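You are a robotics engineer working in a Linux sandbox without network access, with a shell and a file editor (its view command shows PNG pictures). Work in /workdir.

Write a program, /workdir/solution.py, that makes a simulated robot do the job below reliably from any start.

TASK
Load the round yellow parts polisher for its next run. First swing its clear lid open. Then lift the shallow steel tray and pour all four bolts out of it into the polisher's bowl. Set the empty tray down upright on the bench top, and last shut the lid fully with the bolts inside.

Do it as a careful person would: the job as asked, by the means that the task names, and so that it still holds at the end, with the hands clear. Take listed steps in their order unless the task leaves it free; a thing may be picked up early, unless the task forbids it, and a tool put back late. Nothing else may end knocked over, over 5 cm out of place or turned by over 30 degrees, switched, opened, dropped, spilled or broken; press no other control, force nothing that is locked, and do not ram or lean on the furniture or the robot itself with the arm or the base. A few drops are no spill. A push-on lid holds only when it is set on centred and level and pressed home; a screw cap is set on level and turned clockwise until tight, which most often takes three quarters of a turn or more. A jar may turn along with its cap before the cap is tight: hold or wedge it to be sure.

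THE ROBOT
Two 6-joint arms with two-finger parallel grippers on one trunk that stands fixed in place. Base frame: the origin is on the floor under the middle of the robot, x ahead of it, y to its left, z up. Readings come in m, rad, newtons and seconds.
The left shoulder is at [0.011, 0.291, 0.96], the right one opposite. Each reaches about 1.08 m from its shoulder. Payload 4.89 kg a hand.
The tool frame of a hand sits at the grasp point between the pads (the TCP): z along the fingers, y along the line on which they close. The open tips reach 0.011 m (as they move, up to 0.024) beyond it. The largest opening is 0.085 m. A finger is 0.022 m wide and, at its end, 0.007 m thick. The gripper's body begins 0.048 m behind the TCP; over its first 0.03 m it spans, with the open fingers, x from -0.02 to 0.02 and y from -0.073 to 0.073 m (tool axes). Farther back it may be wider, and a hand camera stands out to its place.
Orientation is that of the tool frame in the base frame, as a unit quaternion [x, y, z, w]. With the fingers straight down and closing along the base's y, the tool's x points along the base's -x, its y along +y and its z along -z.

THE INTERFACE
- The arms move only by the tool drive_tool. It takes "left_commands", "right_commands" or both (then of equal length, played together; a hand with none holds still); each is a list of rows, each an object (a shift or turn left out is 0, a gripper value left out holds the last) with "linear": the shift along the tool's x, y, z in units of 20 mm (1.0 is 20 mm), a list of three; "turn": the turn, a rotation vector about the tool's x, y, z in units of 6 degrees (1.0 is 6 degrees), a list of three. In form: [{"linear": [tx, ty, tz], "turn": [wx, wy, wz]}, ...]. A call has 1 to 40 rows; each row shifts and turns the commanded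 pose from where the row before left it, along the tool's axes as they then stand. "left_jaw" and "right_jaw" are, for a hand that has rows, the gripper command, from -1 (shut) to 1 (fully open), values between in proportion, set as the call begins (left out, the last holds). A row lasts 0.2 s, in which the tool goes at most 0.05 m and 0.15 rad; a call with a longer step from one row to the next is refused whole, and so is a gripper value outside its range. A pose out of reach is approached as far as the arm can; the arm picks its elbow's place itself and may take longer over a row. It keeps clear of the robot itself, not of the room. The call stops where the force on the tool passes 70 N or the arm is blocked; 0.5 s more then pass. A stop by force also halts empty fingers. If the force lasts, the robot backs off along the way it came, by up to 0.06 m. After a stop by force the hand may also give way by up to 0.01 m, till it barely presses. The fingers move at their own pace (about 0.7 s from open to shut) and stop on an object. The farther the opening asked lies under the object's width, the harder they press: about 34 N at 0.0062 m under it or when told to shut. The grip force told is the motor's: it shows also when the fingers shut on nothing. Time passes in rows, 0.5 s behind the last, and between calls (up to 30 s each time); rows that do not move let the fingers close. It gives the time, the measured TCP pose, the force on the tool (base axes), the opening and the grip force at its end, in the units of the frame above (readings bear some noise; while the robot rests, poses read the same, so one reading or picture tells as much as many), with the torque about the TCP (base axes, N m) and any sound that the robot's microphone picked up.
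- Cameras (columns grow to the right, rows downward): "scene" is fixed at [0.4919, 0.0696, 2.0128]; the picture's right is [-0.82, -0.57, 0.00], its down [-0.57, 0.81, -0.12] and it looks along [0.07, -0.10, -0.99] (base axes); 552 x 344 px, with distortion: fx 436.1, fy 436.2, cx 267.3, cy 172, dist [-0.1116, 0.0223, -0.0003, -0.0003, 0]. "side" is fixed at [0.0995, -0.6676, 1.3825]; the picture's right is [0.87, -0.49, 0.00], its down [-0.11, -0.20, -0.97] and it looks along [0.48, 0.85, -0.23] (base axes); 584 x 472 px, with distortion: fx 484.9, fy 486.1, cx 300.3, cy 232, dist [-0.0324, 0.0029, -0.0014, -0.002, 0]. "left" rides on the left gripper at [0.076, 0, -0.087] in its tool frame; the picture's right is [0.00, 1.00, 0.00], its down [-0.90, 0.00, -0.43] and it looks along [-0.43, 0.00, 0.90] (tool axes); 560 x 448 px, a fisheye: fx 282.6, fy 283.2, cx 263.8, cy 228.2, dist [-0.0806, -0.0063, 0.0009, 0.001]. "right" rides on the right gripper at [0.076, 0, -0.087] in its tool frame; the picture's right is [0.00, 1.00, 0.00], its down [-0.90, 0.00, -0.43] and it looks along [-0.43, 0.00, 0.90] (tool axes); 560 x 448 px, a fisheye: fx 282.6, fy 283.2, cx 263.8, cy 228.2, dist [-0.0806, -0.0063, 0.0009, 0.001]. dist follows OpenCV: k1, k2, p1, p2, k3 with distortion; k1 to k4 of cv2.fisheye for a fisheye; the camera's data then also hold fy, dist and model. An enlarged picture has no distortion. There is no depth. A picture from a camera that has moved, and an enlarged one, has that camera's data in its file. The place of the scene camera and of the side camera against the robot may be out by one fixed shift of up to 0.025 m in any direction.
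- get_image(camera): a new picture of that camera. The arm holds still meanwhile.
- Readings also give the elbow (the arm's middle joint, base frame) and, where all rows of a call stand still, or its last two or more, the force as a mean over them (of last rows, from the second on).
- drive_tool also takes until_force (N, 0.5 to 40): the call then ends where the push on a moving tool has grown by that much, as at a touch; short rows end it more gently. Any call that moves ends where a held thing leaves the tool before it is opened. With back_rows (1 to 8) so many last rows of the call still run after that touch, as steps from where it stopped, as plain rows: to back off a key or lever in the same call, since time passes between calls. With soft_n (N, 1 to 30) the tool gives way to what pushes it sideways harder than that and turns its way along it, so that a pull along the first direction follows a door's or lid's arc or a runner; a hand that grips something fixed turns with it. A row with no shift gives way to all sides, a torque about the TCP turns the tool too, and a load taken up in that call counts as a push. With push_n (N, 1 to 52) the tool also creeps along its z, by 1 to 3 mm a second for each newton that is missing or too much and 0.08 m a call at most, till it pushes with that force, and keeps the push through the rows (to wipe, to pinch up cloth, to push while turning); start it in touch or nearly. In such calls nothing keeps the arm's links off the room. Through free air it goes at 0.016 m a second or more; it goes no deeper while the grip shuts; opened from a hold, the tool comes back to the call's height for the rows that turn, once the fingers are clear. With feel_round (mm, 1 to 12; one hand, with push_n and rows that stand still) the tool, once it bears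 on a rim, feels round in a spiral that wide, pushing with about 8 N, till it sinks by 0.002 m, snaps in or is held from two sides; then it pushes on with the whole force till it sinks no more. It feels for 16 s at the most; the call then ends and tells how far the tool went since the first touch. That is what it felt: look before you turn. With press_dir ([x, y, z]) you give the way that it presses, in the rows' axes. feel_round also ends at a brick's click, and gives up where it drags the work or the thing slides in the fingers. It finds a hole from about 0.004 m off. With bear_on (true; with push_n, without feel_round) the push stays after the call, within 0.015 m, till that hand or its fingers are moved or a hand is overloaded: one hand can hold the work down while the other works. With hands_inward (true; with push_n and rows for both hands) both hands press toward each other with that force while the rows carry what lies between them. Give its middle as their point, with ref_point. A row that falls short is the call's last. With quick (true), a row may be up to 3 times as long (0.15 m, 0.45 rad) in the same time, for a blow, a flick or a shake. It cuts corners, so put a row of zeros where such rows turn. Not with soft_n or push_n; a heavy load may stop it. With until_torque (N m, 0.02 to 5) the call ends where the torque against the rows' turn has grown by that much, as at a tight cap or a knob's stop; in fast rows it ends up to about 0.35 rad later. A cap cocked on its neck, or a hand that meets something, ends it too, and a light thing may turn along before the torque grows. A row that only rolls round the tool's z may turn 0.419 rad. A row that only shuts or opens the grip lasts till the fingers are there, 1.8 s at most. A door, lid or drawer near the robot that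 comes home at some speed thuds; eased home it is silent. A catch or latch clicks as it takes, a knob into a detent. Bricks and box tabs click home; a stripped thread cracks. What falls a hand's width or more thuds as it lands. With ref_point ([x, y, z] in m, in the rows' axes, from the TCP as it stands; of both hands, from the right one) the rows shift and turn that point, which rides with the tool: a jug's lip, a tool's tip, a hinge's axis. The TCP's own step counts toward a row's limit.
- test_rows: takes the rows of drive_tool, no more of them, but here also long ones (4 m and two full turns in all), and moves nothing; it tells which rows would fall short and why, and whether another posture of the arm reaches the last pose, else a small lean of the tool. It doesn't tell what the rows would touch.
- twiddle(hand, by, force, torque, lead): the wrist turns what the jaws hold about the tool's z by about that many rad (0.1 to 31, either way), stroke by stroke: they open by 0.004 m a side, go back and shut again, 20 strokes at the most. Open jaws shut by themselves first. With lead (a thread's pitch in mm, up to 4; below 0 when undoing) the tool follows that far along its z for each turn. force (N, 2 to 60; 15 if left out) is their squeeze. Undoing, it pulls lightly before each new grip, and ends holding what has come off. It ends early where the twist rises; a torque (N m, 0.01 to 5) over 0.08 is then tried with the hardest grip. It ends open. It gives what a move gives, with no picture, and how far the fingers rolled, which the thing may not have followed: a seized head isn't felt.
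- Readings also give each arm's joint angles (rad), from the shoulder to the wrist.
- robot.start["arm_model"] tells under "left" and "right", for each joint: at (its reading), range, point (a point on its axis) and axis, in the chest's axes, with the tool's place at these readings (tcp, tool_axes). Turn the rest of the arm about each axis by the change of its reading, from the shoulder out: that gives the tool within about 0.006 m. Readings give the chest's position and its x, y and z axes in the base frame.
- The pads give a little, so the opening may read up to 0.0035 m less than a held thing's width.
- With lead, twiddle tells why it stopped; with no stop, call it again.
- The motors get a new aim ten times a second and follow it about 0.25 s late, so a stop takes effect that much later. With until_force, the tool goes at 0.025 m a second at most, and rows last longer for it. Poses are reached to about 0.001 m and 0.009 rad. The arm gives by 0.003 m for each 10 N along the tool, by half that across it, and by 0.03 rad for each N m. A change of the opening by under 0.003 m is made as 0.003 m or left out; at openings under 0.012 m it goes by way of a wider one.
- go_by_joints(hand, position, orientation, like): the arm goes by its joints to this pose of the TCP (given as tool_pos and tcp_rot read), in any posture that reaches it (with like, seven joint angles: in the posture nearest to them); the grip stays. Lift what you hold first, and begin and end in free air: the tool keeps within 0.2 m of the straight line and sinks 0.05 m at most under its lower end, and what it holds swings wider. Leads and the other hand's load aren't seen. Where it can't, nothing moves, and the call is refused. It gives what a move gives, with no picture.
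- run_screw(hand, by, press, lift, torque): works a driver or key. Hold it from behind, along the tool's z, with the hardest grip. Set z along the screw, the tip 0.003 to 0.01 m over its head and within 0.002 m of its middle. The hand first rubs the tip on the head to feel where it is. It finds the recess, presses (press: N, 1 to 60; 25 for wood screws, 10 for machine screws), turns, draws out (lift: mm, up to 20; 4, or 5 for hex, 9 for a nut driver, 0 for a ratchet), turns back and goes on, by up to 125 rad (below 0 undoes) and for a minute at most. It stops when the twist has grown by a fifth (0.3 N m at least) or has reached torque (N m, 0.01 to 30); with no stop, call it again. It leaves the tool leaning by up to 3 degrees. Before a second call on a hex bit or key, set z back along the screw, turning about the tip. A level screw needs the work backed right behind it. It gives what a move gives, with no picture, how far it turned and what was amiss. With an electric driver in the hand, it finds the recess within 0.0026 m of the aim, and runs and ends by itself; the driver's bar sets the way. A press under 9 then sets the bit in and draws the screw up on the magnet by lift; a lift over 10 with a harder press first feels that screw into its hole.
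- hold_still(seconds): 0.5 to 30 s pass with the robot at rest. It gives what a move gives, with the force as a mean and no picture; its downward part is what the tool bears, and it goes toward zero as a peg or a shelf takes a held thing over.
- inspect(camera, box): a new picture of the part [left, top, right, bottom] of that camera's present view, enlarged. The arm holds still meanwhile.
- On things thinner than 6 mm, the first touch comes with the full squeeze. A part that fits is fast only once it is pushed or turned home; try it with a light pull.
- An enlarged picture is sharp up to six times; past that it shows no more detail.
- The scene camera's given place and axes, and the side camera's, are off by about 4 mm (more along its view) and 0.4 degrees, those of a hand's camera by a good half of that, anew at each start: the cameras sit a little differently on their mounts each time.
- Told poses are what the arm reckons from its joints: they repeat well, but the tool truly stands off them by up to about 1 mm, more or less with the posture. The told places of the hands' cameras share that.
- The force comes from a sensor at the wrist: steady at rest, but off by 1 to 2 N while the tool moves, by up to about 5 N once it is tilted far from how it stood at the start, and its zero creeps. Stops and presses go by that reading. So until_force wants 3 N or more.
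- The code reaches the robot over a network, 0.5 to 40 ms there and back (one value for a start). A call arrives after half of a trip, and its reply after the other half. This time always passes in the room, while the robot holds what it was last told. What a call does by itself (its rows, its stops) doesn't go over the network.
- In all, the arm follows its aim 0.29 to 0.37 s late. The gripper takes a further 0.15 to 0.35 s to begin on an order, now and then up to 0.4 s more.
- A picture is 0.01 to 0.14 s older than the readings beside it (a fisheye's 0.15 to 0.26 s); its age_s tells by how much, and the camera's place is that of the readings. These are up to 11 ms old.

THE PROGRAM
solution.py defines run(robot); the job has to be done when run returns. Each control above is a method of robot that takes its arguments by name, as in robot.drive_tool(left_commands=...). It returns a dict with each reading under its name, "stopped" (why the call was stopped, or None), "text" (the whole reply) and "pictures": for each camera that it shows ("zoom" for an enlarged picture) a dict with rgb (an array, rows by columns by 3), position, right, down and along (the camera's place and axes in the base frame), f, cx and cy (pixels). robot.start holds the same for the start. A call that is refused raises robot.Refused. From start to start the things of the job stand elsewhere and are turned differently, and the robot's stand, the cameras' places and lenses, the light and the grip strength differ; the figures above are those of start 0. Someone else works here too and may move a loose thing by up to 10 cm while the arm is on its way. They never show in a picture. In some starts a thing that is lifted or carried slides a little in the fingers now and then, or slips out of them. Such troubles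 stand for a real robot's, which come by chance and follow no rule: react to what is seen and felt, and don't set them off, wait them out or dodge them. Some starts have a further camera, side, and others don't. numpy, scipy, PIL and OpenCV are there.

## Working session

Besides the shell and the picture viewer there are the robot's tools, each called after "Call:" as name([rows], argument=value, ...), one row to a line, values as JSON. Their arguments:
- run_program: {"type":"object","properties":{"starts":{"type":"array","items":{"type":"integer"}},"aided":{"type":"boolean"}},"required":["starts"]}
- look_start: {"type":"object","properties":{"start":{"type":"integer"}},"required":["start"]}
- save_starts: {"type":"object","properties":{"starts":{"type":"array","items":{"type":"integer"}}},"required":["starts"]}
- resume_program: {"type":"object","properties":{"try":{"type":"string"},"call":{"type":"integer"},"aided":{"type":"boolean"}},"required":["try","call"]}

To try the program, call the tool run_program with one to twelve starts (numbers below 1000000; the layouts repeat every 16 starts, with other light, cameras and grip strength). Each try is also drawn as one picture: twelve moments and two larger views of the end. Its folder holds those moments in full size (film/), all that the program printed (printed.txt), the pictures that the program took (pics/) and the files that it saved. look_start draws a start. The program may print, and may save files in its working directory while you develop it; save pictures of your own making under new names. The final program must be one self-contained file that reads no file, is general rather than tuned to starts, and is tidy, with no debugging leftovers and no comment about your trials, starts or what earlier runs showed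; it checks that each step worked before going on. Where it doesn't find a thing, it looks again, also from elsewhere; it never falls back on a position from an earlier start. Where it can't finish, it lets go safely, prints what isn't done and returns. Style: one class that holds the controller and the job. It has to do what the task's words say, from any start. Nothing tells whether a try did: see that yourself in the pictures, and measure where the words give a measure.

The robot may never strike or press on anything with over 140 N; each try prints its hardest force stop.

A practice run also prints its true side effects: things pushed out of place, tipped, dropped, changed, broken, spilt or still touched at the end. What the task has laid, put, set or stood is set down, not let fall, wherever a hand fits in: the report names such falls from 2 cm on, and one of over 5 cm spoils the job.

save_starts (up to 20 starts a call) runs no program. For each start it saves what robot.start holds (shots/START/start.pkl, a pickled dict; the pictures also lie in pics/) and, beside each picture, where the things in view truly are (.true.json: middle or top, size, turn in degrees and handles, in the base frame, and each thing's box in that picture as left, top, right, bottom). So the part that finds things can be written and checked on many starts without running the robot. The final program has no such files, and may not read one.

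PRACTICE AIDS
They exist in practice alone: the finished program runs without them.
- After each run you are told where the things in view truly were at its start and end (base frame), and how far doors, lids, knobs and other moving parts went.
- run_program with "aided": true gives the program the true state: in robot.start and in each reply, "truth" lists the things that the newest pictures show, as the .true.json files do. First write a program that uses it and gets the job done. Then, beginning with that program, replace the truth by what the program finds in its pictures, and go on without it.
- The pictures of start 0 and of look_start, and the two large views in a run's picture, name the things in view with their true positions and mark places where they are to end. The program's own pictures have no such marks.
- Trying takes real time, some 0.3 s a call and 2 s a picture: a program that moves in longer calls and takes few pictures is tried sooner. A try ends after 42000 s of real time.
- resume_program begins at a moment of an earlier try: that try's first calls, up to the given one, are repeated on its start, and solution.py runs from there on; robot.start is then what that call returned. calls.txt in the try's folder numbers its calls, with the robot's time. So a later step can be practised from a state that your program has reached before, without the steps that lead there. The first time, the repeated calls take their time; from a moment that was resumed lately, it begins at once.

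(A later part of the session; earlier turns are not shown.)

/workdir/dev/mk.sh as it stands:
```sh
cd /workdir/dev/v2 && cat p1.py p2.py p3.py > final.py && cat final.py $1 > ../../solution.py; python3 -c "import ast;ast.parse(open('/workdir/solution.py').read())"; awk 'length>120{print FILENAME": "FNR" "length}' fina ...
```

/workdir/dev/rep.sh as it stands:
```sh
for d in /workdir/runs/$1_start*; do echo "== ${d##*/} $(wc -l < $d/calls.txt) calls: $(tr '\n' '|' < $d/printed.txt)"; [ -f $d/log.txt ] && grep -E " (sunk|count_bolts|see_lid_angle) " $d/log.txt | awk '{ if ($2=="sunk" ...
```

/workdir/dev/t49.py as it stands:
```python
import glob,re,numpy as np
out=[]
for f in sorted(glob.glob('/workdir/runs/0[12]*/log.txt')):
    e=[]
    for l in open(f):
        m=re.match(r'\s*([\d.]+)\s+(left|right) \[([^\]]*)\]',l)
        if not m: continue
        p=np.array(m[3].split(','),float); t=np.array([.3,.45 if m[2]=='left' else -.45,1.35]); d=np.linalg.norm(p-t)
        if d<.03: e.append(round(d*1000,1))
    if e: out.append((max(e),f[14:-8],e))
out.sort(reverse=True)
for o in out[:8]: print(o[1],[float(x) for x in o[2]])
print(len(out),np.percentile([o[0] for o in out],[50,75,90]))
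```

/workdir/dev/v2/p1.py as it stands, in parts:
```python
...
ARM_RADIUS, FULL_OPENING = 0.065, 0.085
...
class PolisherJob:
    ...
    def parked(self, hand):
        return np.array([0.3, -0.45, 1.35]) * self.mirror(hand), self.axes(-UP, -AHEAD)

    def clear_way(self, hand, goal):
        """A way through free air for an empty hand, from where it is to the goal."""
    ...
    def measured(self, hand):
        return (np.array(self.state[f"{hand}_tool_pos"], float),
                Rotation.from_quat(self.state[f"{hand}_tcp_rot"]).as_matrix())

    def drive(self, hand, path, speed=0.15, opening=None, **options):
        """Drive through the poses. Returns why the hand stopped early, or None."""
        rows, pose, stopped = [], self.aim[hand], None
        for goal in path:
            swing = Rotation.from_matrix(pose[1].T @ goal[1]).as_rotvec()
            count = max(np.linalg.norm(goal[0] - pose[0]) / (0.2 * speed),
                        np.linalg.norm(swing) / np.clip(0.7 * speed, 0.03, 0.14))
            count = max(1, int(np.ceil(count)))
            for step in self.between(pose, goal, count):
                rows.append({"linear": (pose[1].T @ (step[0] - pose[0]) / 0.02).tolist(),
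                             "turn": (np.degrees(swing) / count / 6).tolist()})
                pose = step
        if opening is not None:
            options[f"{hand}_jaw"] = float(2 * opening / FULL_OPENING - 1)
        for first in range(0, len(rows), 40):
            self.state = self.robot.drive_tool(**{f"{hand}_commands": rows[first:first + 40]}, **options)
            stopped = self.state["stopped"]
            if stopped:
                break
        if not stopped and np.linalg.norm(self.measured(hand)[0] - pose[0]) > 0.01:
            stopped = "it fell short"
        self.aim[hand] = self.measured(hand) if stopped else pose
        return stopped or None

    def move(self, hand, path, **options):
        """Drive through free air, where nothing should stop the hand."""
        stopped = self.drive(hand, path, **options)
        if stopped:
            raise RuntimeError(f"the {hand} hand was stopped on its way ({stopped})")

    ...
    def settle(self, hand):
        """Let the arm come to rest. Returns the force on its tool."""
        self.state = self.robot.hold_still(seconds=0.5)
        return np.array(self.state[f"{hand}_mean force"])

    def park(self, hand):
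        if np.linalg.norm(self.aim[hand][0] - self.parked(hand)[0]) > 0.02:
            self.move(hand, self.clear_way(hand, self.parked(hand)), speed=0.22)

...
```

```bash
cd /workdir && cat dev/v2/p2.py
```

```text
    # ------------------------------------------------------------------ pictures

    def look(self, hand):
        """A picture from the hand at rest, with its log brightness and the pixels that the fingers leave clear."""
        self.settle(hand)
        picture = self.robot.get_image(camera=hand)["pictures"][hand]
        picture["light"] = np.log(cv2.GaussianBlur(self.channels(picture).max(axis=0), (0, 0), 0.7) + 20)
        (position, axes), opening = self.measured(hand), self.state[f"{hand}_opening"]
        gap, tip = opening / 2, self.tip_reach(opening)
        profile = (gap - 0.002, tip), (gap + 0.01, tip), (gap + 0.022, -0.02), (0.075, -0.045), (0.075, -0.06)
        finger = np.array([[x, y, z] for x in (-0.012, 0.014) for y, z in (*profile, (0, -0.05))])
        hidden = np.any([self.hull(picture, position + finger * [1, side, 1] @ axes.T) for side in (1, -1)], axis=0)
        rows, columns = np.indices(hidden.shape)
        in_lens = np.hypot(columns - picture["cx"], rows - picture["cy"]) < 0.97 * picture["f"]
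        picture["clear"] = (in_lens & ~np.maximum.accumulate(hidden, axis=0)).astype(np.float32)
        return picture

    @staticmethod
    def project(picture, points):
        """Pixels of points in a hand camera's fisheye picture."""
        x, y, z = ((points - picture["position"]) @ picture[axis] for axis in ("right", "down", "along"))
        spread = np.hypot(x, y) + 1e-12
        angle = np.minimum(np.arctan2(spread, z), 1.5)
        bent = angle * np.polyval([*picture["dist"][::-1], 1], angle ** 2) / spread
        return np.stack([picture["cx"] + picture["f"] * x * bent, picture["cy"] + picture["fy"] * y * bent], axis=-1)

    @staticmethod
    def rays(picture, pixels):
        """Directions, in the base frame, in which these pixels look."""
        lens = np.array([[picture["f"], 0, picture["cx"]], [0, picture["fy"], picture["cy"]], [0, 0, 1]])
        flat = cv2.fisheye.undistortPoints(np.asarray(pixels, float).reshape(-1, 1, 2), lens,
                                           np.asarray(picture["dist"], float))[:, 0]
        return flat[:, :1] * picture["right"] + flat[:, 1:] * picture["down"] + picture["along"]

    @staticmethod
    def sample(image, pixels):
        """Values of an image at a table of pixels; zero outside it."""
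        return cv2.remap(image, np.ascontiguousarray(pixels, np.float32), None, cv2.INTER_LINEAR)

    @staticmethod
    def channels(picture):
        return np.moveaxis(picture["rgb"][..., :3].astype(np.float32), -1, 0)

    def yellow(self, picture):
        """How yellow each pixel is, and which pixels are clearly so."""
        red, green, blue = self.channels(picture)
        amount = np.minimum(red, green) - blue
        return amount, amount > 0.19 * (red + green + blue + 20)

    def hull(self, picture, points):
        """Mask of what a convex body with these corners covers."""
        mask = np.zeros(picture["rgb"].shape[:2], np.uint8)
        corners = cv2.convexHull(self.project(picture, points).astype(np.float32))
        return cv2.fillConvexPoly(mask, np.round(corners * 8).astype(np.int32), 1, shift=3) > 0

    @staticmethod
    def normals(pixels):
        """Unit vectors across a curve of pixels."""
        along = np.gradient(pixels, axis=-2)
        return along[..., ::-1] * [1, -1] / (np.linalg.norm(along, axis=-1, keepdims=True) + 1e-9)

    @staticmethod
    def blobs(mask, least):
        """Pixel lists (column, row) of the patches of a mask, the largest first."""
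        count, labels, stats, _ = cv2.connectedComponentsWithStats(mask.astype(np.uint8))
        order = sorted(range(1, count), key=lambda k: -stats[k, cv2.CC_STAT_AREA])
        return [np.argwhere(labels == k)[:, ::-1] for k in order if stats[k, cv2.CC_STAT_AREA] >= least]

    @staticmethod
    def level_grid(centre, reach, cell):
        """A table of points on the level plane through centre; columns run along x and rows along y."""
        steps = cell * np.arange(-round(reach / cell), round(reach / cell) + 1)
        x, y = np.meshgrid(steps, steps)
        return centre + np.stack([x, y, 0 * x], axis=-1)

    def from_above(self, picture, image, grid):
        """An image laid onto a table of points."""
        return self.sample(image, self.project(picture, grid))

    # ------------------------------------------------------------------ seeing the polisher

    def bowl_outline(self, picture, centre, uncovered):
        """Pixels round the bowl's yellow: its outer wall and, with the lid up, its rim as well."""
        to_camera = picture["position"] - centre
        facing = np.arctan2(to_camera[1], to_camera[0])
        seen = np.arccos(min(0.99, BOWL_OUTER / np.hypot(*to_camera[:2])))
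        top = np.linspace(-seen, seen - 2 * np.pi if uncovered else seen, 40)
        down = np.linspace(0, BOWL_WALL, 12)[1:-1]
        angles = facing + np.concatenate([top, np.full(10, seen), np.linspace(seen, -seen, 40), np.full(10, -seen)])
        depths = np.concatenate([np.zeros(40), down, np.full(40, BOWL_WALL), down[::-1]])
        return self.project(picture, centre + np.column_stack([BOWL_OUTER * np.cos(angles),
                                                               BOWL_OUTER * np.sin(angles), -depths]))

    def fit_bowl(self, picture, yellow, centre, uncovered):
        """Draw the outline onto the edges of the yellow. Returns the centre and the share that found an edge."""
        def misses(guess):
            return np.sum((self.bowl_outline(picture, guess, uncovered) - edges) * outward, axis=1)[strong]

        for span in (14, 7, 4, 3):
            pixels = self.bowl_outline(picture, centre, uncovered)
            outward = self.normals(pixels)
            outward *= np.sign(np.sum(outward * (pixels - pixels.mean(axis=0))))
            offsets = np.arange(-span - 1, span + 1.1, 0.25)
            profiles = self.sample(yellow, pixels[:, None] + offsets[:, None] * outward[:, None])
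            drops = profiles[:, :-8] - profiles[:, 8:]
            edges = pixels + offsets[4:-4][drops.argmax(axis=1), None] * outward
            strong = drops.max(axis=1) > 0.15 * np.median(profiles.max(axis=1)) + 3
            if strong.sum() < 30:
                return centre, 0.0
            centre = least_squares(misses, centre, loss="soft_l1", f_scale=0.7, x_scale=0.01, max_nfev=20).x
        return centre, np.sum(np.abs(misses(centre)) < 1.5) / len(pixels)

    def see_polisher(self, picture):
        """The pose of a round yellow bowl with a red switch below it, or None."""
        red, green, blue = self.channels(picture)
        yellow, coloured = self.yellow(picture)
        switches = self.blobs(red - np.maximum(green, blue) > 0.33 * (red + green + blue + 20), 8)
        camera, best, best_share = np.asarray(picture["position"]), None, 0.5
        for patch in self.blobs(coloured, 500)[:4]:
            rays = self.rays(picture, patch[::3])
            first, last = np.percentile(np.arctan2(rays[:, 1], rays[:, 0]), [0.2, 99.8])
            distance = BOWL_OUTER / np.sin((last - first) / 2 + 1e-6)
            if not 0.15 < distance < 1.0:
                continue
            slope = np.percentile(rays[:, 2] / np.hypot(rays[:, 0], rays[:, 1]), 0.5)
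            guess = camera + [distance * np.cos((first + last) / 2), distance * np.sin((first + last) / 2),
                              slope * (distance - BOWL_OUTER) + BOWL_WALL]
            centre, share = max((self.fit_bowl(picture, yellow, guess, uncovered) for uncovered in (False, True)),
                                key=lambda fit: fit[1])
            for switch in switches:
                ray = self.rays(picture, switch.mean(axis=0))[0]
                inward = centre - camera - ray * (centre[2] + SWITCH[2] - camera[2]) / ray[2]
                if share > best_share and ray[2] < 0 and abs(np.hypot(*inward[:2]) + SWITCH[0]) < 0.025:
                    best, best_share = (centre, self.axes(UP, inward)), share
        return best

    def see_lid_angle(self, picture):
        """The angle at which the outlines of the lid and of its dark tab fit the picture best."""
        light, coloured = picture["light"], self.yellow(picture)[1]
        around = np.radians(np.linspace(20, 340, 96))
        disc = np.column_stack([-LID_RADIUS * np.cos(around) - HINGE[0], LID_RADIUS * np.sin(around),
                                np.full(96, LID_UNDER)])
        box = np.array(list(itertools.product((-TAB_END, TAB_LENGTH - TAB_END), (-TAB_WIDTH / 2, TAB_WIDTH / 2),
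                                              (TAB_UNDER, TAB_OVER))))

        def score(angle):
            lid = self.turn(LEFT, angle)
            edge = self.project(picture, self.at_polisher(HINGE + disc @ lid.T))
            across = 1.5 * self.normals(edge)
            steps = self.sample(light, (edge + across)[None]) - self.sample(light, (edge - across)[None])
            tab = self.hull(picture, self.at_polisher(HINGE + box @ lid.T))
            if not tab.any():
                return -1.0
            beside = (cv2.dilate(tab.astype(np.uint8), np.ones((7, 7))) > 0) & ~tab
            return (np.tanh(np.abs(steps.reshape(-1, 6).mean(axis=1)) / 0.15).mean()
                    + np.median(light[beside]) - light[tab].mean() - coloured[tab].mean())

        return max(np.arange(-2.0, 99.0, 0.5), key=score)

    def count_bolts(self, picture, cell=0.001):
        """Count the grey bars on the bowl's green floor, leaving out the hub in its middle."""
        red, green, blue = self.channels(picture)
        colour = (2 * green - red - blue + 8) / (red + green + blue + 25)
        floor = self.level_grid(self.at_polisher([0, 0, 0.004 - BOWL_DEPTH]), 0.11, cell)
        colour = self.from_above(picture, colour, floor)
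        middle = len(colour) // 2
        rows, columns = np.indices(colour.shape)
        radius = cell * np.hypot(rows - middle, columns - middle)
        grey = colour < (np.median(colour[radius < 0.07]) + np.percentile(colour[radius < 0.02], 10)) / 2
        hubs = self.blobs(cv2.erode((grey & (radius < 0.025)).astype(np.uint8), np.ones((9, 9))), 1)
        hub = hubs[0].mean(axis=0) if hubs else (middle, middle)
        radius = cell * np.hypot(rows - hub[1], columns - hub[0])
        grey = (grey & (0.014 < radius) & (radius < BOWL_INNER + 0.003)).astype(np.float32)
        y, x = np.mgrid[-22:23, -22:23]
        bars = [((abs(x * np.cos(a) + y * np.sin(a)) < BOLT_LENGTH / cell / 2 - 1)
                 & (abs(y * np.cos(a) - x * np.sin(a)) < BOLT_WIDTH / cell / 2 - 0.7)).astype(np.float32)
                for a in np.linspace(0, np.pi, 24, endpoint=False)]
        for count in range(BOLTS):
            covers = np.array([cv2.filter2D(grey, -1, bar / bar.sum(), borderType=cv2.BORDER_CONSTANT)
                               for bar in bars])
            if covers.max() < 0.4:
                return count
            which, row, column = np.unravel_index(covers.argmax(), covers.shape)
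            spot = np.zeros_like(grey)
            spot[row, column] = 1
            grey[cv2.dilate(spot, cv2.dilate(bars[which], np.ones((3, 3))).astype(np.uint8)) > 0] = 0
        return BOLTS

    # ------------------------------------------------------------------ seeing the tray

    @staticmethod
    def line_strength(before, on, after):
        """From 0 to 1: how much three values across a line differ, as a step or as a ridge."""
        return np.tanh(np.hypot(after - before, 2 * on - before - after) / 0.25)

    def tray_guesses(self, picture, centre, reach, cell=0.002):
        """Poses on the bench at which four straight lines make a rectangle of the tray's size, the best first."""
        grid = self.level_grid(centre, reach, cell)
        layers = np.dstack([*(self.from_above(picture, picture[key], grid) for key in ("light", "clear")),
                            self.on_bench(grid)])
        middle, half, guesses = len(layers) // 2, np.round(np.divide(TRAY_HALF, cell)).astype(int), []
        for yaw in range(0, 180, 3):
            turned = cv2.warpAffine(layers, cv2.getRotationMatrix2D((middle, middle), yaw, 1), layers.shape[:2])
            total = turned[..., 2]
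            for view, along, across in ((turned, *half), (turned.transpose(1, 0, 2), *half[::-1])):
                light, clear, _ = np.moveaxis(cv2.blur(view, (13, 1)), -1, 0)
                line = self.line_strength(np.roll(light, 1, axis=0), light, np.roll(light, -1, axis=0))
                line *= cv2.erode(clear, np.ones((3, 1))) > 0.999
                wall = cv2.blur(cv2.dilate(line, np.ones((3, 1))), (2 * along - 9, 1)) + 0.05
                total = (total * np.roll(wall, across, axis=0) * np.roll(wall, -across, axis=0)).T
            _, best, _, (column, row) = cv2.minMaxLoc(total)
            axes = self.turn(UP, yaw)
            guesses.append((best, centre + axes @ [cell * (column - middle), cell * (row - middle), 0], axes))
        return [guess[1:] for guess in sorted(guesses, key=lambda guess: -guess[0])]

    def wall_scores(self, picture, centres, frames, half):
        """For each pose and wall: how well the edges of its rim and its foot lie on lines, and how much is in view."""
        outward, size = np.array([AHEAD, LEFT, -AHEAD, -LEFT]), np.append(half, 0)
        rim = (outward[:, None] + np.linspace(-0.92, 0.92, 24)[:, None] * np.cross(UP, outward)[:, None]) * size
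        outer, inner = rim + outward[:, None] * TRAY_WALL / 2, rim - outward[:, None] * TRAY_WALL / 2
        camera = np.einsum("ni,nij->nj", picture["position"] - centres, frames)
        foot = np.where((camera @ outward.T > np.abs(outward) @ size)[..., None, None],
                        outer - TRAY_HEIGHT * UP, inner - (TRAY_HEIGHT - TRAY_WALL) * UP)
        lines = np.stack(np.broadcast_arrays(outer, inner, foot), axis=2).reshape(len(centres), -1, 3)
        pixels = self.project(picture, centres[:, None] + lines @ frames.transpose(0, 2, 1))
        across = 1.3 * self.normals(pixels.reshape(-1, 24, 2)).reshape(pixels.shape)
        pieces = len(centres), 4, -1, 4
        values = [self.sample(picture["light"], pixels + k * across).reshape(pieces).mean(axis=-1) for k in (-1, 0, 1)]
        clear = (self.sample(picture["clear"], pixels) > 0.999).reshape(pieces).all(axis=-1)
        return (self.line_strength(*values) * clear).sum(axis=-1) / (clear.sum(axis=-1) + 0.1), clear.mean(axis=-1)

    def fit_tray(self, picture, pose, half, shift, swing):
        """Refine a pose by about so many metres along and degrees about its axes.

        Returns the pose, its merit and whether the walls in view, three at least, are all clearly seen there.
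        """
        def poses(steps):
            swings = Rotation.from_rotvec(np.radians(steps[:, 3:])).as_matrix()
            return pose[0] + steps[:, :3] @ pose[1].T, pose[1] @ swings

        def merits(steps):
            scores, shares = self.wall_scores(picture, *poses(steps), half)
            weights = np.minimum(shares, 0.4)
            return ((np.sqrt(scores) * weights).sum(axis=1) / (weights.sum(axis=1) + 0.04)
                    - 0.004 * np.sum((steps / (spread + 1e-9)) ** 2, axis=1))

        chance, spread = np.random.default_rng(0), np.array([*shift, *swing])
        steps = chance.normal(0, 1.3 * spread, (2000, 6))
        for kept, scale in ((60, 0.4), (40, 0.3), (20, 0.2), (10, 0.15), (5, 0.1), (3, 0.05)):
            best = steps[np.argsort(-merits(steps))[:kept]]
            steps = np.vstack([best, np.resize(best, (500, 6)) + chance.normal(0, scale * spread, (500, 6))])
        best = steps[[np.argmax(merits(steps))]]
        centres, frames = poses(best)
        scores, shares = self.wall_scores(picture, centres, frames, half)
        in_view = scores[shares > 0.2]
        return (centres[0], frames[0]), merits(best)[0], len(in_view) >= 3 and in_view.min() > 0.25

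    def see_tray(self, picture, centre, reach, expected=()):
        """The pose of the tray standing on the bench within reach of centre, or None."""
        fits = [self.fit_tray(picture, guess, TRAY_HALF, (0.004, 0.004, 0.002), (0, 0, 1.5))
                for guess in [*expected, *self.tray_guesses(picture, centre, reach)[:3]]]
        return max((fit for fit in fits if fit[2]), key=lambda fit: fit[1], default=[None])[0]

    def see_clutter(self, picture, tray, reach=0.24, cell=0.002):
        """Points on the bench round the tray at which something darker lies."""
        grid = self.level_grid(np.append(tray[0][:2], self.polisher[0][2] - RIM_HEIGHT), reach, cell)
        free = picture["clear"] * ~self.hull(picture, tray[0] + 1.1 * self.tray_outline(TRAY_HALF) @ tray[1].T)
        light, free = (self.from_above(picture, image, grid) for image in (picture["light"], free))
        levels = np.clip((light - 3) * 96, 0, 255).astype(np.uint8)
        darker = (cv2.medianBlur(levels, 31).astype(int) - levels > 30) & (free > 0.999)
        points = grid[cv2.morphologyEx(darker.astype(np.uint8), cv2.MORPH_OPEN, np.ones((4, 4))) > 0]
        return points[self.from_axis(points) > 0.135]

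    def bolts_left(self, picture, pose, half):
        """Whether the smooth floor of the held tray shows the fine detail of a bolt."""
        floor = self.tray_outline(np.subtract(half, TRAY_WALL)) * [1, 1, 0] + (0.005 - TRAY_HEIGHT) * UP
        inside = self.hull(picture, pose[0] + floor @ pose[1].T) & (cv2.erode(picture["clear"], np.ones((9, 9))) > 0)
        return np.sum(inside & (cv2.cornerMinEigenVal(picture["light"], 5) > 0.06 ** 2)) > 70
```

```bash
cd /workdir && python3 - <<'EOF'
p='dev/v2/p1.py'
s=open(p).read()
s=s.replace("pose[0]) > 0.01:\n            stopped = \"it fell short\"","pose[0]) > 0.025:\n            stopped = \"it fell short\"")
old=s[s.index("    def park(self, hand):"):]
new='''    def fly(self, hand, goal, opening=None):
        """Take an empty hand a long way, and mend the offset that a stop by force may have left in its aim."""
        self.move(hand, self.clear_way(hand, goal), speed=0.22, opening=opening)
        if np.linalg.norm(self.measured(hand)[0] - goal[0]) > 0.003:
            self.settle(hand)
            self.aim[hand] = self.measured(hand)
            self.move(hand, [goal])

    def park(self, hand):
        if np.linalg.norm(self.aim[hand][0] - self.parked(hand)[0]) > 0.02:
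            self.fly(hand, self.parked(hand))

    def travel(self, hand, goal, opening=FULL_OPENING):
        """Take an empty hand to a pose in free air, with the other arm out of the way."""
        self.park("right" if hand == "left" else "left")
        self.fly(hand, goal, opening)
'''
s=s.replace(old,new)
open(p,'w').write(s)
EOF
diff dev/v2_run020/p1.py dev/v2/p1.py; sh dev/mk.sh dbg.py; tail -3 solution.py
```

```text
245c245
<         if not stopped and np.linalg.norm(self.measured(hand)[0] - pose[0]) > 0.01:
---
>         if not stopped and np.linalg.norm(self.measured(hand)[0] - pose[0]) > 0.025:
268a269,276
>     def fly(self, hand, goal, opening=None):
>         """Take an empty hand a long way, and mend the offset that a stop by force may have left in its aim."""
>         self.move(hand, self.clear_way(hand, goal), speed=0.22, opening=opening)
>         if np.linalg.norm(self.measured(hand)[0] - goal[0]) > 0.003:
>             self.settle(hand)
>             self.aim[hand] = self.measured(hand)
>             self.move(hand, [goal])
> 
271c279
<             self.move(hand, self.clear_way(hand, self.parked(hand)), speed=0.22)
---
>             self.fly(hand, self.parked(hand))
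276,277c284
<         self.move(hand, self.clear_way(hand, goal), speed=0.22, opening=opening)
< 
---
>         self.fly(hand, goal, opening)
1046 final.py
    setattr(Dbg,_n,_w(_n))
def run(robot):
    Dbg(robot).run()
```

```bash
cd /workdir && echo "" >> dev/v2/p1.py && sh dev/mk.sh dbg.py && sed -n 280,290p solution.py
```

```text
1047 final.py

    def travel(self, hand, goal, opening=FULL_OPENING):
        """Take an empty hand to a pose in free air, with the other arm out of the way."""
        self.park("right" if hand == "left" else "left")
        self.fly(hand, goal, opening)

    # ------------------------------------------------------------------ pictures

    def look(self, hand):
        """A picture from the hand at rest, with its log brightness and the pixels that the fingers leave clear."""
        self.settle(hand)
```

Call:
run_program(starts=[57,67,68,69,70,71])

```text
start 57: the program ran to its end; ended at 269 s after 104 calls; force stops 0; side effects: none; picture: runs/022_start57/film.png
truly, at the start (base frame, m): polisher lid middle [0.761, 0.03, 1.049], turned to -0.0 degrees (shut 0.0, open 95.0); steel parts tray middle [0.495, -0.114, 0.912], turned 83.0 degrees; polisher bowl top [0.77, 0.03, 0.984], turned -90.0 degrees; cover bolt middle [0.51, -0.176, 0.907], turned 173.0 degrees; cover bolt middle [0.512, -0.154, 0.907], turned 179.0 degrees; cover bolt middle [0.515, -0.133, 0.907], turned 173.0 degrees; cover bolt middle [0.517, -0.111, 0.907], turned 179.0 degrees; wash bench top top [0.675, 0.45, 0.9], turned -90.0 degrees
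truly, at the end (base frame, m): polisher lid middle [0.761, 0.03, 1.049], turned to -0.0 degrees (shut 0.0, open 95.0); steel parts tray middle [0.531, -0.092, 0.912], turned 84.0 degrees; cover bolt middle [0.739, 0.036, 0.989], turned -95.0 degrees; cover bolt middle [0.765, -0.009, 0.987], turned -72.0 degrees; cover bolt middle [0.723, -0.014, 0.988], turned -90.0 degrees; cover bolt middle [0.699, 0.017, 0.989], turned 153.0 degrees; wash bench top top [0.675, 0.45, 0.9], turned -90.0 degrees
truly, parts that move: polisher lid turns from 0 (shut) to 95 (open) degrees: -0 at the start, -0 to 93.4 on the way, -0 at the end; polisher switch turns from -12 (shut) to 12 (open) degrees: -12 at the start, -12 to -12 on the way, -12 at the end; polisher disc turns from 0 (shut) to 360 (open) degrees: -0 at the start, -0 to 0.1 on the way, 0.1 at the end; ultrasonic start key slides from 0 (shut) to 4 (open) mm: -0 at the start, -0 to -0 on the way, -0 at the end; eight millimetre o-rings drawer slides from 0 (shut) to 115 (open) mm: 0 at the start, 0 to 0 on the way, 0 at the end; eighteen millimetre o-rings drawer slides from 0 (shut) to 115 (open) mm: -0 at the start, -0 to -0 on the way, -0 at the end; twenty millimetre oil seals drawer slides from 0 (shut) to 115 (open) mm: 0 at the start, 0 to 0 on the way, 0 at the end; ten millimetre sump rings drawer slides from 0 (shut) to 115 (open) mm: 0 at the start, 0 to 0 on the way, 0 at the end
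The tray isn't empty yet; taking it anew.
Done.

start 67: the program ran to its end; ended at 202 s after 71 calls; force stops 0; side effects: none; picture: runs/022_start67/film.png
truly, at the start (base frame, m): polisher lid middle [0.761, 0.08, 1.049], turned to -0.0 degrees (shut 0.0, open 95.0); steel parts tray middle [0.479, -0.004, 0.912], turned 147.0 degrees; polisher bowl top [0.77, 0.08, 0.984], turned -90.0 degrees; cover bolt middle [0.541, -0.019, 0.907], turned -123.0 degrees; cover bolt middle [0.523, -0.006, 0.907], turned -117.0 degrees; cover bolt middle [0.504, 0.006, 0.907], turned -123.0 degrees; cover bolt middle [0.486, 0.018, 0.907], turned -117.0 degrees; wash bench top top [0.675, 0.5, 0.9], turned -90.0 degrees
truly, at the end (base frame, m): polisher lid middle [0.761, 0.08, 1.049], turned to -0.0 degrees (shut 0.0, open 95.0); steel parts tray middle [0.517, 0.007, 0.912], turned 147.0 degrees; polisher bowl top [0.77, 0.08, 0.984], turned -90.0 degrees; cover bolt middle [0.741, 0.079, 0.988], turned -79.0 degrees; cover bolt middle [0.803, 0.089, 0.988], turned -89.0 degrees; cover bolt middle [0.823, 0.092, 0.988], turned 53.0 degrees; cover bolt middle [0.782, 0.037, 0.989], turned -70.0 degrees; wash bench top top [0.675, 0.5, 0.9], turned -90.0 degrees
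truly, parts that move: polisher lid turns from 0 (shut) to 95 (open) degrees: -0 at the start, -0 to 94 on the way, -0 at the end; polisher switch turns from -12 (shut) to 12 (open) degrees: -12 at the start, -12 to -12 on the way, -12 at the end; polisher disc turns from 0 (shut) to 360 (open) degrees: -0 at the start, -0 to -0 on the way, -0 at the end; ultrasonic start key slides from 0 (shut) to 4 (open) mm: -0 at the start, -0 to -0 on the way, -0 at the end; eight millimetre o-rings drawer slides from 0 (shut) to 115 (open) mm: 0 at the start, 0 to 0 on the way, 0 at the end; eighteen millimetre o-rings drawer slides from 0 (shut) to 115 (open) mm: -0 at the start, -0 to -0 on the way, -0 at the end
Done.

start 68: the program ran to its end; ended at 208 s after 73 calls; force stops 0; side effects: none; picture: runs/022_start68/film.png
truly, at the start (base frame, m): polisher lid middle [0.711, 0.03, 1.049], turned to -0.0 degrees (shut 0.0, open 95.0); steel parts tray middle [0.447, -0.076, 0.912], turned 155.0 degrees; polisher bowl top [0.72, 0.03, 0.984], turned -90.0 degrees; cover bolt middle [0.511, -0.081, 0.907], turned -115.0 degrees; cover bolt middle [0.49, -0.072, 0.907], turned -109.0 degrees; cover bolt middle [0.471, -0.063, 0.907], turned -115.0 degrees; cover bolt middle [0.45, -0.054, 0.907], turned -109.0 degrees; wash bench top top [0.625, 0.45, 0.9], turned -90.0 degrees
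truly, at the end (base frame, m): polisher lid middle [0.711, 0.03, 1.049], turned to -0.0 degrees (shut 0.0, open 95.0); steel parts tray middle [0.471, -0.066, 0.912], turned 155.0 degrees; polisher bowl top [0.72, 0.03, 0.984], turned -90.0 degrees; cover bolt middle [0.705, 0.03, 0.993], turned 86.0 degrees; cover bolt middle [0.687, 0.025, 0.988], turned 15.0 degrees; cover bolt middle [0.662, -0.005, 0.987], turned -35.0 degrees; cover bolt middle [0.742, -0.009, 0.988], turned -95.0 degrees; wash bench top top [0.625, 0.45, 0.9], turned -90.0 degrees
truly, parts that move: polisher lid turns from 0 (shut) to 95 (open) degrees: -0 at the start, -0 to 94.1 on the way, -0 at the end; polisher switch turns from -12 (shut) to 12 (open) degrees: -12 at the start, -12 to -12 on the way, -12 at the end; polisher disc turns from 0 (shut) to 360 (open) degrees: -0 at the start, -0 to -0 on the way, 0 at the end; ultrasonic start key slides from 0 (shut) to 4 (open) mm: -0 at the start, -0 to -0 on the way, -0 at the end; eight millimetre o-rings drawer slides from 0 (shut) to 115 (open) mm: 0 at the start, 0 to 0 on the way, 0 at the end; eighteen millimetre o-rings drawer slides from 0 (shut) to 115 (open) mm: -0 at the start, -0 to -0 on the way, -0 at the end; twenty millimetre oil seals drawer slides from 0 (shut) to 115 (open) mm: 0 at the start, 0 to 0 on the way, 0 at the end
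Done.

start 69: the program ran to its end; ended at 218 s after 79 calls; force stops 0; side effects: none; picture: runs/022_start69/film.png
truly, at the start (base frame, m): polisher lid middle [0.711, -0.02, 1.049], turned to -0.0 degrees (shut 0.0, open 95.0); steel parts tray middle [0.477, 0.0, 0.912], turned 24.0 degrees; polisher bowl top [0.72, -0.02, 0.984], turned -90.0 degrees; cover bolt middle [0.431, -0.044, 0.907], turned 114.0 degrees; cover bolt middle [0.451, -0.035, 0.907], turned 120.0 degrees; cover bolt middle [0.471, -0.027, 0.907], turned 114.0 degrees; cover bolt middle [0.491, -0.018, 0.907], turned 120.0 degrees; wash bench top top [0.625, 0.4, 0.9], turned -90.0 degrees
truly, at the end (base frame, m): polisher lid middle [0.711, -0.02, 1.049], turned to -0.0 degrees (shut 0.0, open 95.0); steel parts tray middle [0.475, 0.0, 0.912], turned 24.0 degrees; polisher bowl top [0.72, -0.02, 0.984], turned -90.0 degrees; cover bolt middle [0.693, -0.012, 0.987], turned 87.0 degrees; cover bolt middle [0.709, -0.031, 0.988], turned -82.0 degrees; cover bolt middle [0.7, -0.001, 0.987], turned -96.0 degrees; cover bolt middle [0.713, -0.016, 0.992], turned -115.0 degrees; wash bench top top [0.625, 0.4, 0.9], turned -90.0 degrees
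truly, parts that move: polisher lid turns from 0 (shut) to 95 (open) degrees: -0 at the start, -0 to 92.6 on the way, -0 at the end; polisher switch turns from -12 (shut) to 12 (open) degrees: -12 at the start, -12 to -12 on the way, -12 at the end; polisher disc turns from 0 (shut) to 360 (open) degrees: -0 at the start, -0 to -0 on the way, -0 at the end; ultrasonic start key slides from 0 (shut) to 4 (open) mm: -0 at the start, -0 to -0 on the way, -0 at the end; eight millimetre o-rings drawer slides from 0 (shut) to 115 (open) mm: 0 at the start, 0 to 0 on the way, 0 at the end; eighteen millimetre o-rings drawer slides from 0 (shut) to 115 (open) mm: -0 at the start, -0 to -0 on the way, -0 at the end; twenty millimetre oil seals drawer slides from 0 (shut) to 115 (open) mm: 0 at the start, 0 to 0 on the way, 0 at the end
Done.

start 70: the program ran to its end; ended at 424 s after 175 calls; force stops 0; side effects: none; picture: runs/022_start70/film.png
truly, at the start (base frame, m): polisher lid middle [0.761, 0.03, 1.049], turned to -0.0 degrees (shut 0.0, open 95.0); steel parts tray middle [0.529, -0.103, 0.912], turned -25.0 degrees; polisher bowl top [0.77, 0.03, 0.984], turned -90.0 degrees; cover bolt middle [0.465, -0.097, 0.907], turned 65.0 degrees; cover bolt middle [0.485, -0.107, 0.907], turned 71.0 degrees; cover bolt middle [0.505, -0.116, 0.907], turned 65.0 degrees; cover bolt middle [0.525, -0.126, 0.907], turned 71.0 degrees; wash bench top top [0.675, 0.45, 0.9], turned -90.0 degrees
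truly, at the end (base frame, m): polisher lid middle [0.761, 0.03, 1.049], turned to -0.0 degrees (shut 0.0, open 95.0); steel parts tray middle [0.537, -0.099, 0.912], turned -25.0 degrees; polisher bowl top [0.77, 0.03, 0.984], turned -90.0 degrees; cover bolt middle [0.836, 0.062, 0.987], turned -106.0 degrees; cover bolt middle [0.797, 0.006, 0.988], turned 60.0 degrees; cover bolt middle [0.826, -0.023, 0.988], turned -106.0 degrees; cover bolt middle [0.784, 0.015, 0.987], turned -98.0 degrees; wash bench top top [0.675, 0.45, 0.9], turned -90.0 degrees
truly, parts that move: polisher lid turns from 0 (shut) to 95 (open) degrees: -0 at the start, -0 to 94 on the way, -0 at the end; polisher switch turns from -12 (shut) to 12 (open) degrees: -12 at the start, -12 to -12 on the way, -12 at the end; polisher disc turns from 0 (shut) to 360 (open) degrees: -0 at the start, -0 to -0 on the way, 0 at the end; ultrasonic start key slides from 0 (shut) to 4 (open) mm: -0 at the start, -0 to -0 on the way, -0 at the end; eight millimetre o-rings drawer slides from 0 (shut) to 115 (open) mm: 0 at the start, 0 to 0 on the way, 0 at the end; eighteen millimetre o-rings drawer slides from 0 (shut) to 115 (open) mm: -0 at the start, -0 to -0 on the way, -0 at the end; twenty millimetre oil seals drawer slides from 0 (shut) to 115 (open) mm: 0 at the start, 0 to 0 on the way, 0 at the end; ten millimetre sump rings drawer slides from 0 (shut) to 115 (open) mm: 0 at the start, 0 to 0 on the way, 0 at the end
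The tray isn't empty yet; taking it anew.
The tray isn't empty yet; taking it anew.
The tray isn't empty yet; taking it anew.
Done.

start 71: the program ran to its end; ended at 245 s after 98 calls; force stops 0; side effects: none; picture: runs/022_start71/film.png
truly, at the start (base frame, m): polisher lid middle [0.811, 0.08, 1.049], turned to -0.0 degrees (shut 0.0, open 95.0); steel parts tray middle [0.59, -0.067, 0.912], turned -94.0 degrees; polisher bowl top [0.82, 0.08, 0.984], turned -90.0 degrees; cover bolt middle [0.572, -0.006, 0.907], turned -4.0 degrees; cover bolt middle [0.571, -0.028, 0.907], turned 2.0 degrees; cover bolt middle [0.569, -0.05, 0.907], turned -4.0 degrees; cover bolt middle [0.568, -0.072, 0.907], turned 2.0 degrees; wash bench top top [0.725, 0.5, 0.9], turned -90.0 degrees
truly, at the end (base frame, m): polisher lid middle [0.811, 0.08, 1.049], turned to -0.0 degrees (shut 0.0, open 95.0); steel parts tray middle [0.585, -0.071, 0.912], turned -94.0 degrees; polisher bowl top [0.82, 0.08, 0.984], turned -90.0 degrees; cover bolt middle [0.763, 0.064, 0.988], turned 160.0 degrees; cover bolt middle [0.803, 0.068, 0.988], turned 156.0 degrees; cover bolt middle [0.76, 0.109, 0.988], turned -137.0 degrees; cover bolt middle [0.737, 0.074, 0.988], turned 110.0 degrees; wash bench top top [0.725, 0.5, 0.9], turned -90.0 degrees
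truly, parts that move: polisher lid turns from 0 (shut) to 95 (open) degrees: -0 at the start, -0 to 92.9 on the way, -0 at the end; polisher switch turns from -12 (shut) to 12 (open) degrees: -12 at the start, -12 to -12 on the way, -12 at the end; polisher disc turns from 0 (shut) to 360 (open) degrees: -0 at the start, -0.1 to -0 on the way, -0.1 at the end; ultrasonic start key slides from 0 (shut) to 4 (open) mm: -0 at the start, -0 to -0 on the way, -0 at the end; eight millimetre o-rings drawer slides from 0 (shut) to 115 (open) mm: 0 at the start, 0 to 0 on the way, 0 at the end; eighteen millimetre o-rings drawer slides from 0 (shut) to 115 (open) mm: -0 at the start, -0 to -0 on the way, -0 at the end; twenty millimetre oil seals drawer slides from 0 (shut) to 115 (open) mm: 0 at the start, 0 to 0 on the way, 0 at the end; ten millimetre sump rings drawer slides from 0 (shut) to 115 (open) mm: 0 at the start, 0 to 0 on the way, 0 at the end
The tray slipped out of the fingers.
The tray isn't empty yet; taking it anew.
Done.
```

```bash
cd /workdir && sh dev/rep.sh 022; sed -i 's#runs/0\[12\]\*#runs/022*#' dev/t49.py; python3 dev/t49.py; grep -c settle runs/022_*/log.txt
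```

```text
== 022_start57 104 calls: The tray isn't empty yet; taking it anew.|Done.|
see=0.0 see=92.5 0.0/T/None 5.1/T/163.1 15.7/T/49.4 11.5/T/-0.0 0.0/T/-0.4 1.7/T/166.5 8.6/F/189.2 14.2/F/54.4 10.8/F/-0.3 cou=4 see=92.5 see=0.0 
== 022_start67 71 calls: Done.|
see=0.0 see=93.5 0.0/T/None -1.3/T/168.5 3.5/F/193.7 0.0/F/63.5 -0.6/F/1.2 cou=4 see=94.0 see=-0.5 
== 022_start68 73 calls: Done.|
see=0.0 see=94.0 0.0/T/None 4.0/T/165.3 5.5/F/186.7 2.5/F/63.0 0.9/F/-0.4 cou=4 see=94.0 see=0.0 
== 022_start69 79 calls: Done.|
see=-0.5 see=89.0 0.0/T/None 2.0/T/163.0 -0.4/F/187.9 3.5/F/56.2 0.5/F/-0.1 cou=3 cou=4 see=91.0 see=0.0 
== 022_start70 175 calls: The tray isn't empty yet; taking it anew.|The tray isn't empty yet; taking it anew.|The tray isn't empty yet; taking it anew.|Done.|
see=0.0 see=93.0 0.0/T/None 5.2/T/164.1 6.9/T/58.2 5.3/T/-0.3 0.0/T/-0.5 6.9/T/162.4 8.8/T/58.1 6.6/T/-1.5 0.0/T/0.1 8.2/T/161.0 20.4/T/47.8 15.1/T/-0.3 0.0/T/-0.0 0.2/T/169.1 2.9/F/194.5 -0.2/F/63.1 -1.2/F/-0.5 cou=4 see=93.5 see=-0.5 
== 022_start71 98 calls: The tray slipped out of the fingers.|The tray isn't empty yet; taking it anew.|Done.|
see=-0.5 see=93.0 0.0/T/None 0.0/T/-0.1 2.8/T/165.2 0.1/F/198.3 10.6/F/49.5 6.7/F/-0.2 cou=3 cou=4 see=94.0 see=-0.5 
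022_start70 [0.4, 1.1, 5.8, 0.7, 4.5, 0.6, 2.4, 2.4]
022_start71 [0.4, 4.4, 0.3]
022_start68 [0.5, 0.9, 2.5, 4.3, 1.0]
022_start57 [0.7, 1.0, 4.3, 0.4, 0.8]
022_start69 [0.7, 1.2, 1.9, 3.0, 0.6, 3.3, 0.8]
022_start67 [0.9, 0.6, 1.9, 1.9]
6 [4.3   4.375 5.1  ]
runs/022_start57/log.txt:27
runs/022_start67/log.txt:17
runs/022_start68/log.txt:18
runs/022_start69/log.txt:20
runs/022_start70/log.txt:48
runs/022_start71/log.txt:25
```

View /workdir/runs/022_start71/film.png

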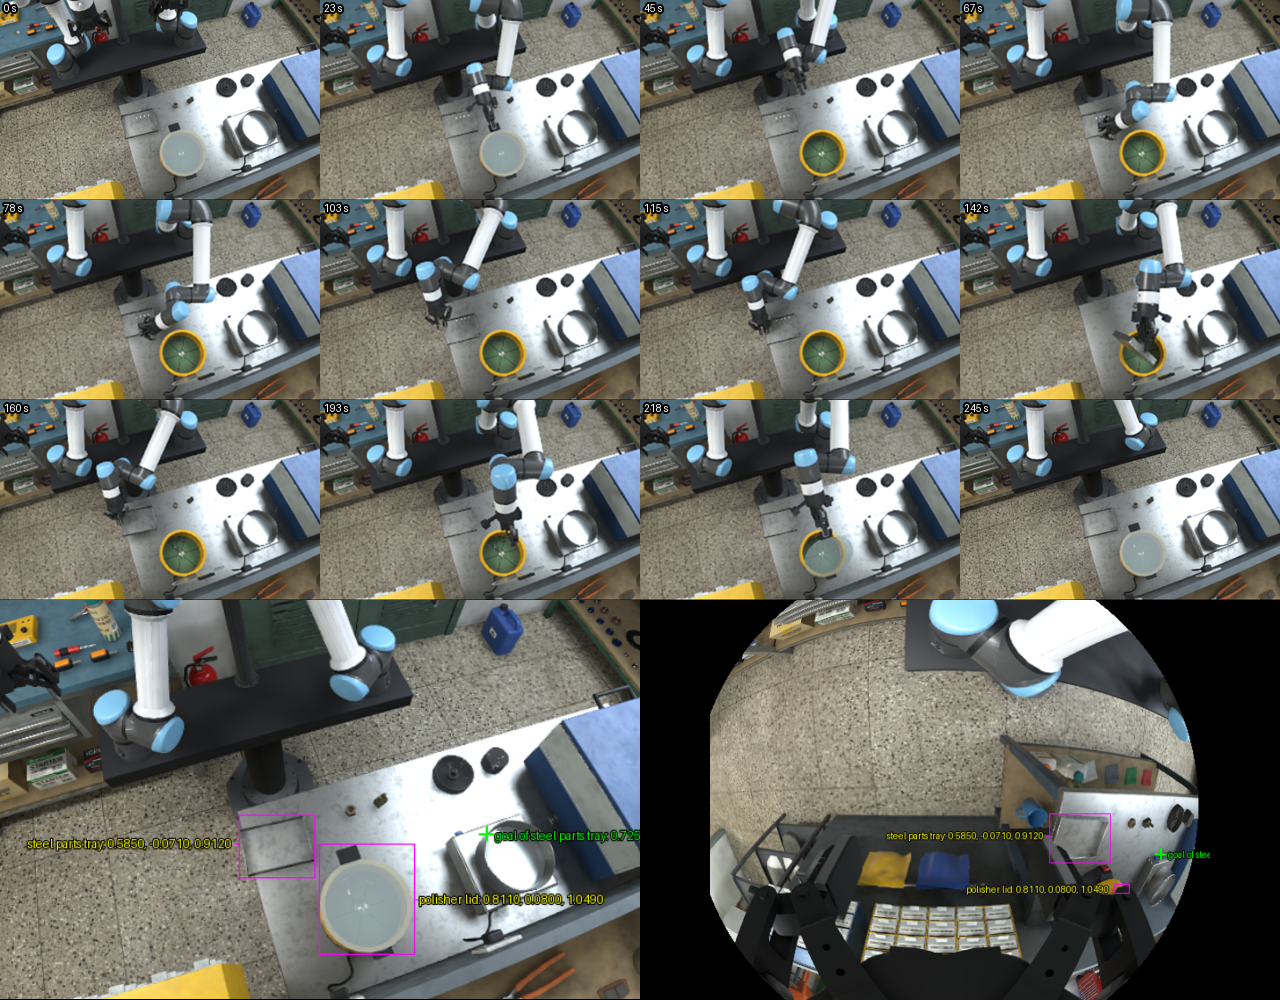

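```bash
cd /workdir && sh dev/mk.sh && mkdir -p dev/v2_run023 && cp dev/v2/p[123].py dev/v2_run023/ && cp solution.py dev/v2_run023/solution.py && md5sum solution.py && grep -nE "pickle|Dbg|open\(|truth" solution.py; python3 -m pyflakes solution.py 2>/dev/null; tail -5 solution.py
```

```text
1047 final.py
43a979552d3ac2ff44a028fcfc6194a1  solution.py
        print(f"Not done, or not seen to be done: {'; '.join(missing)}." if missing else "Done.")


def run(robot):
    PolisherJob(robot).run()
```

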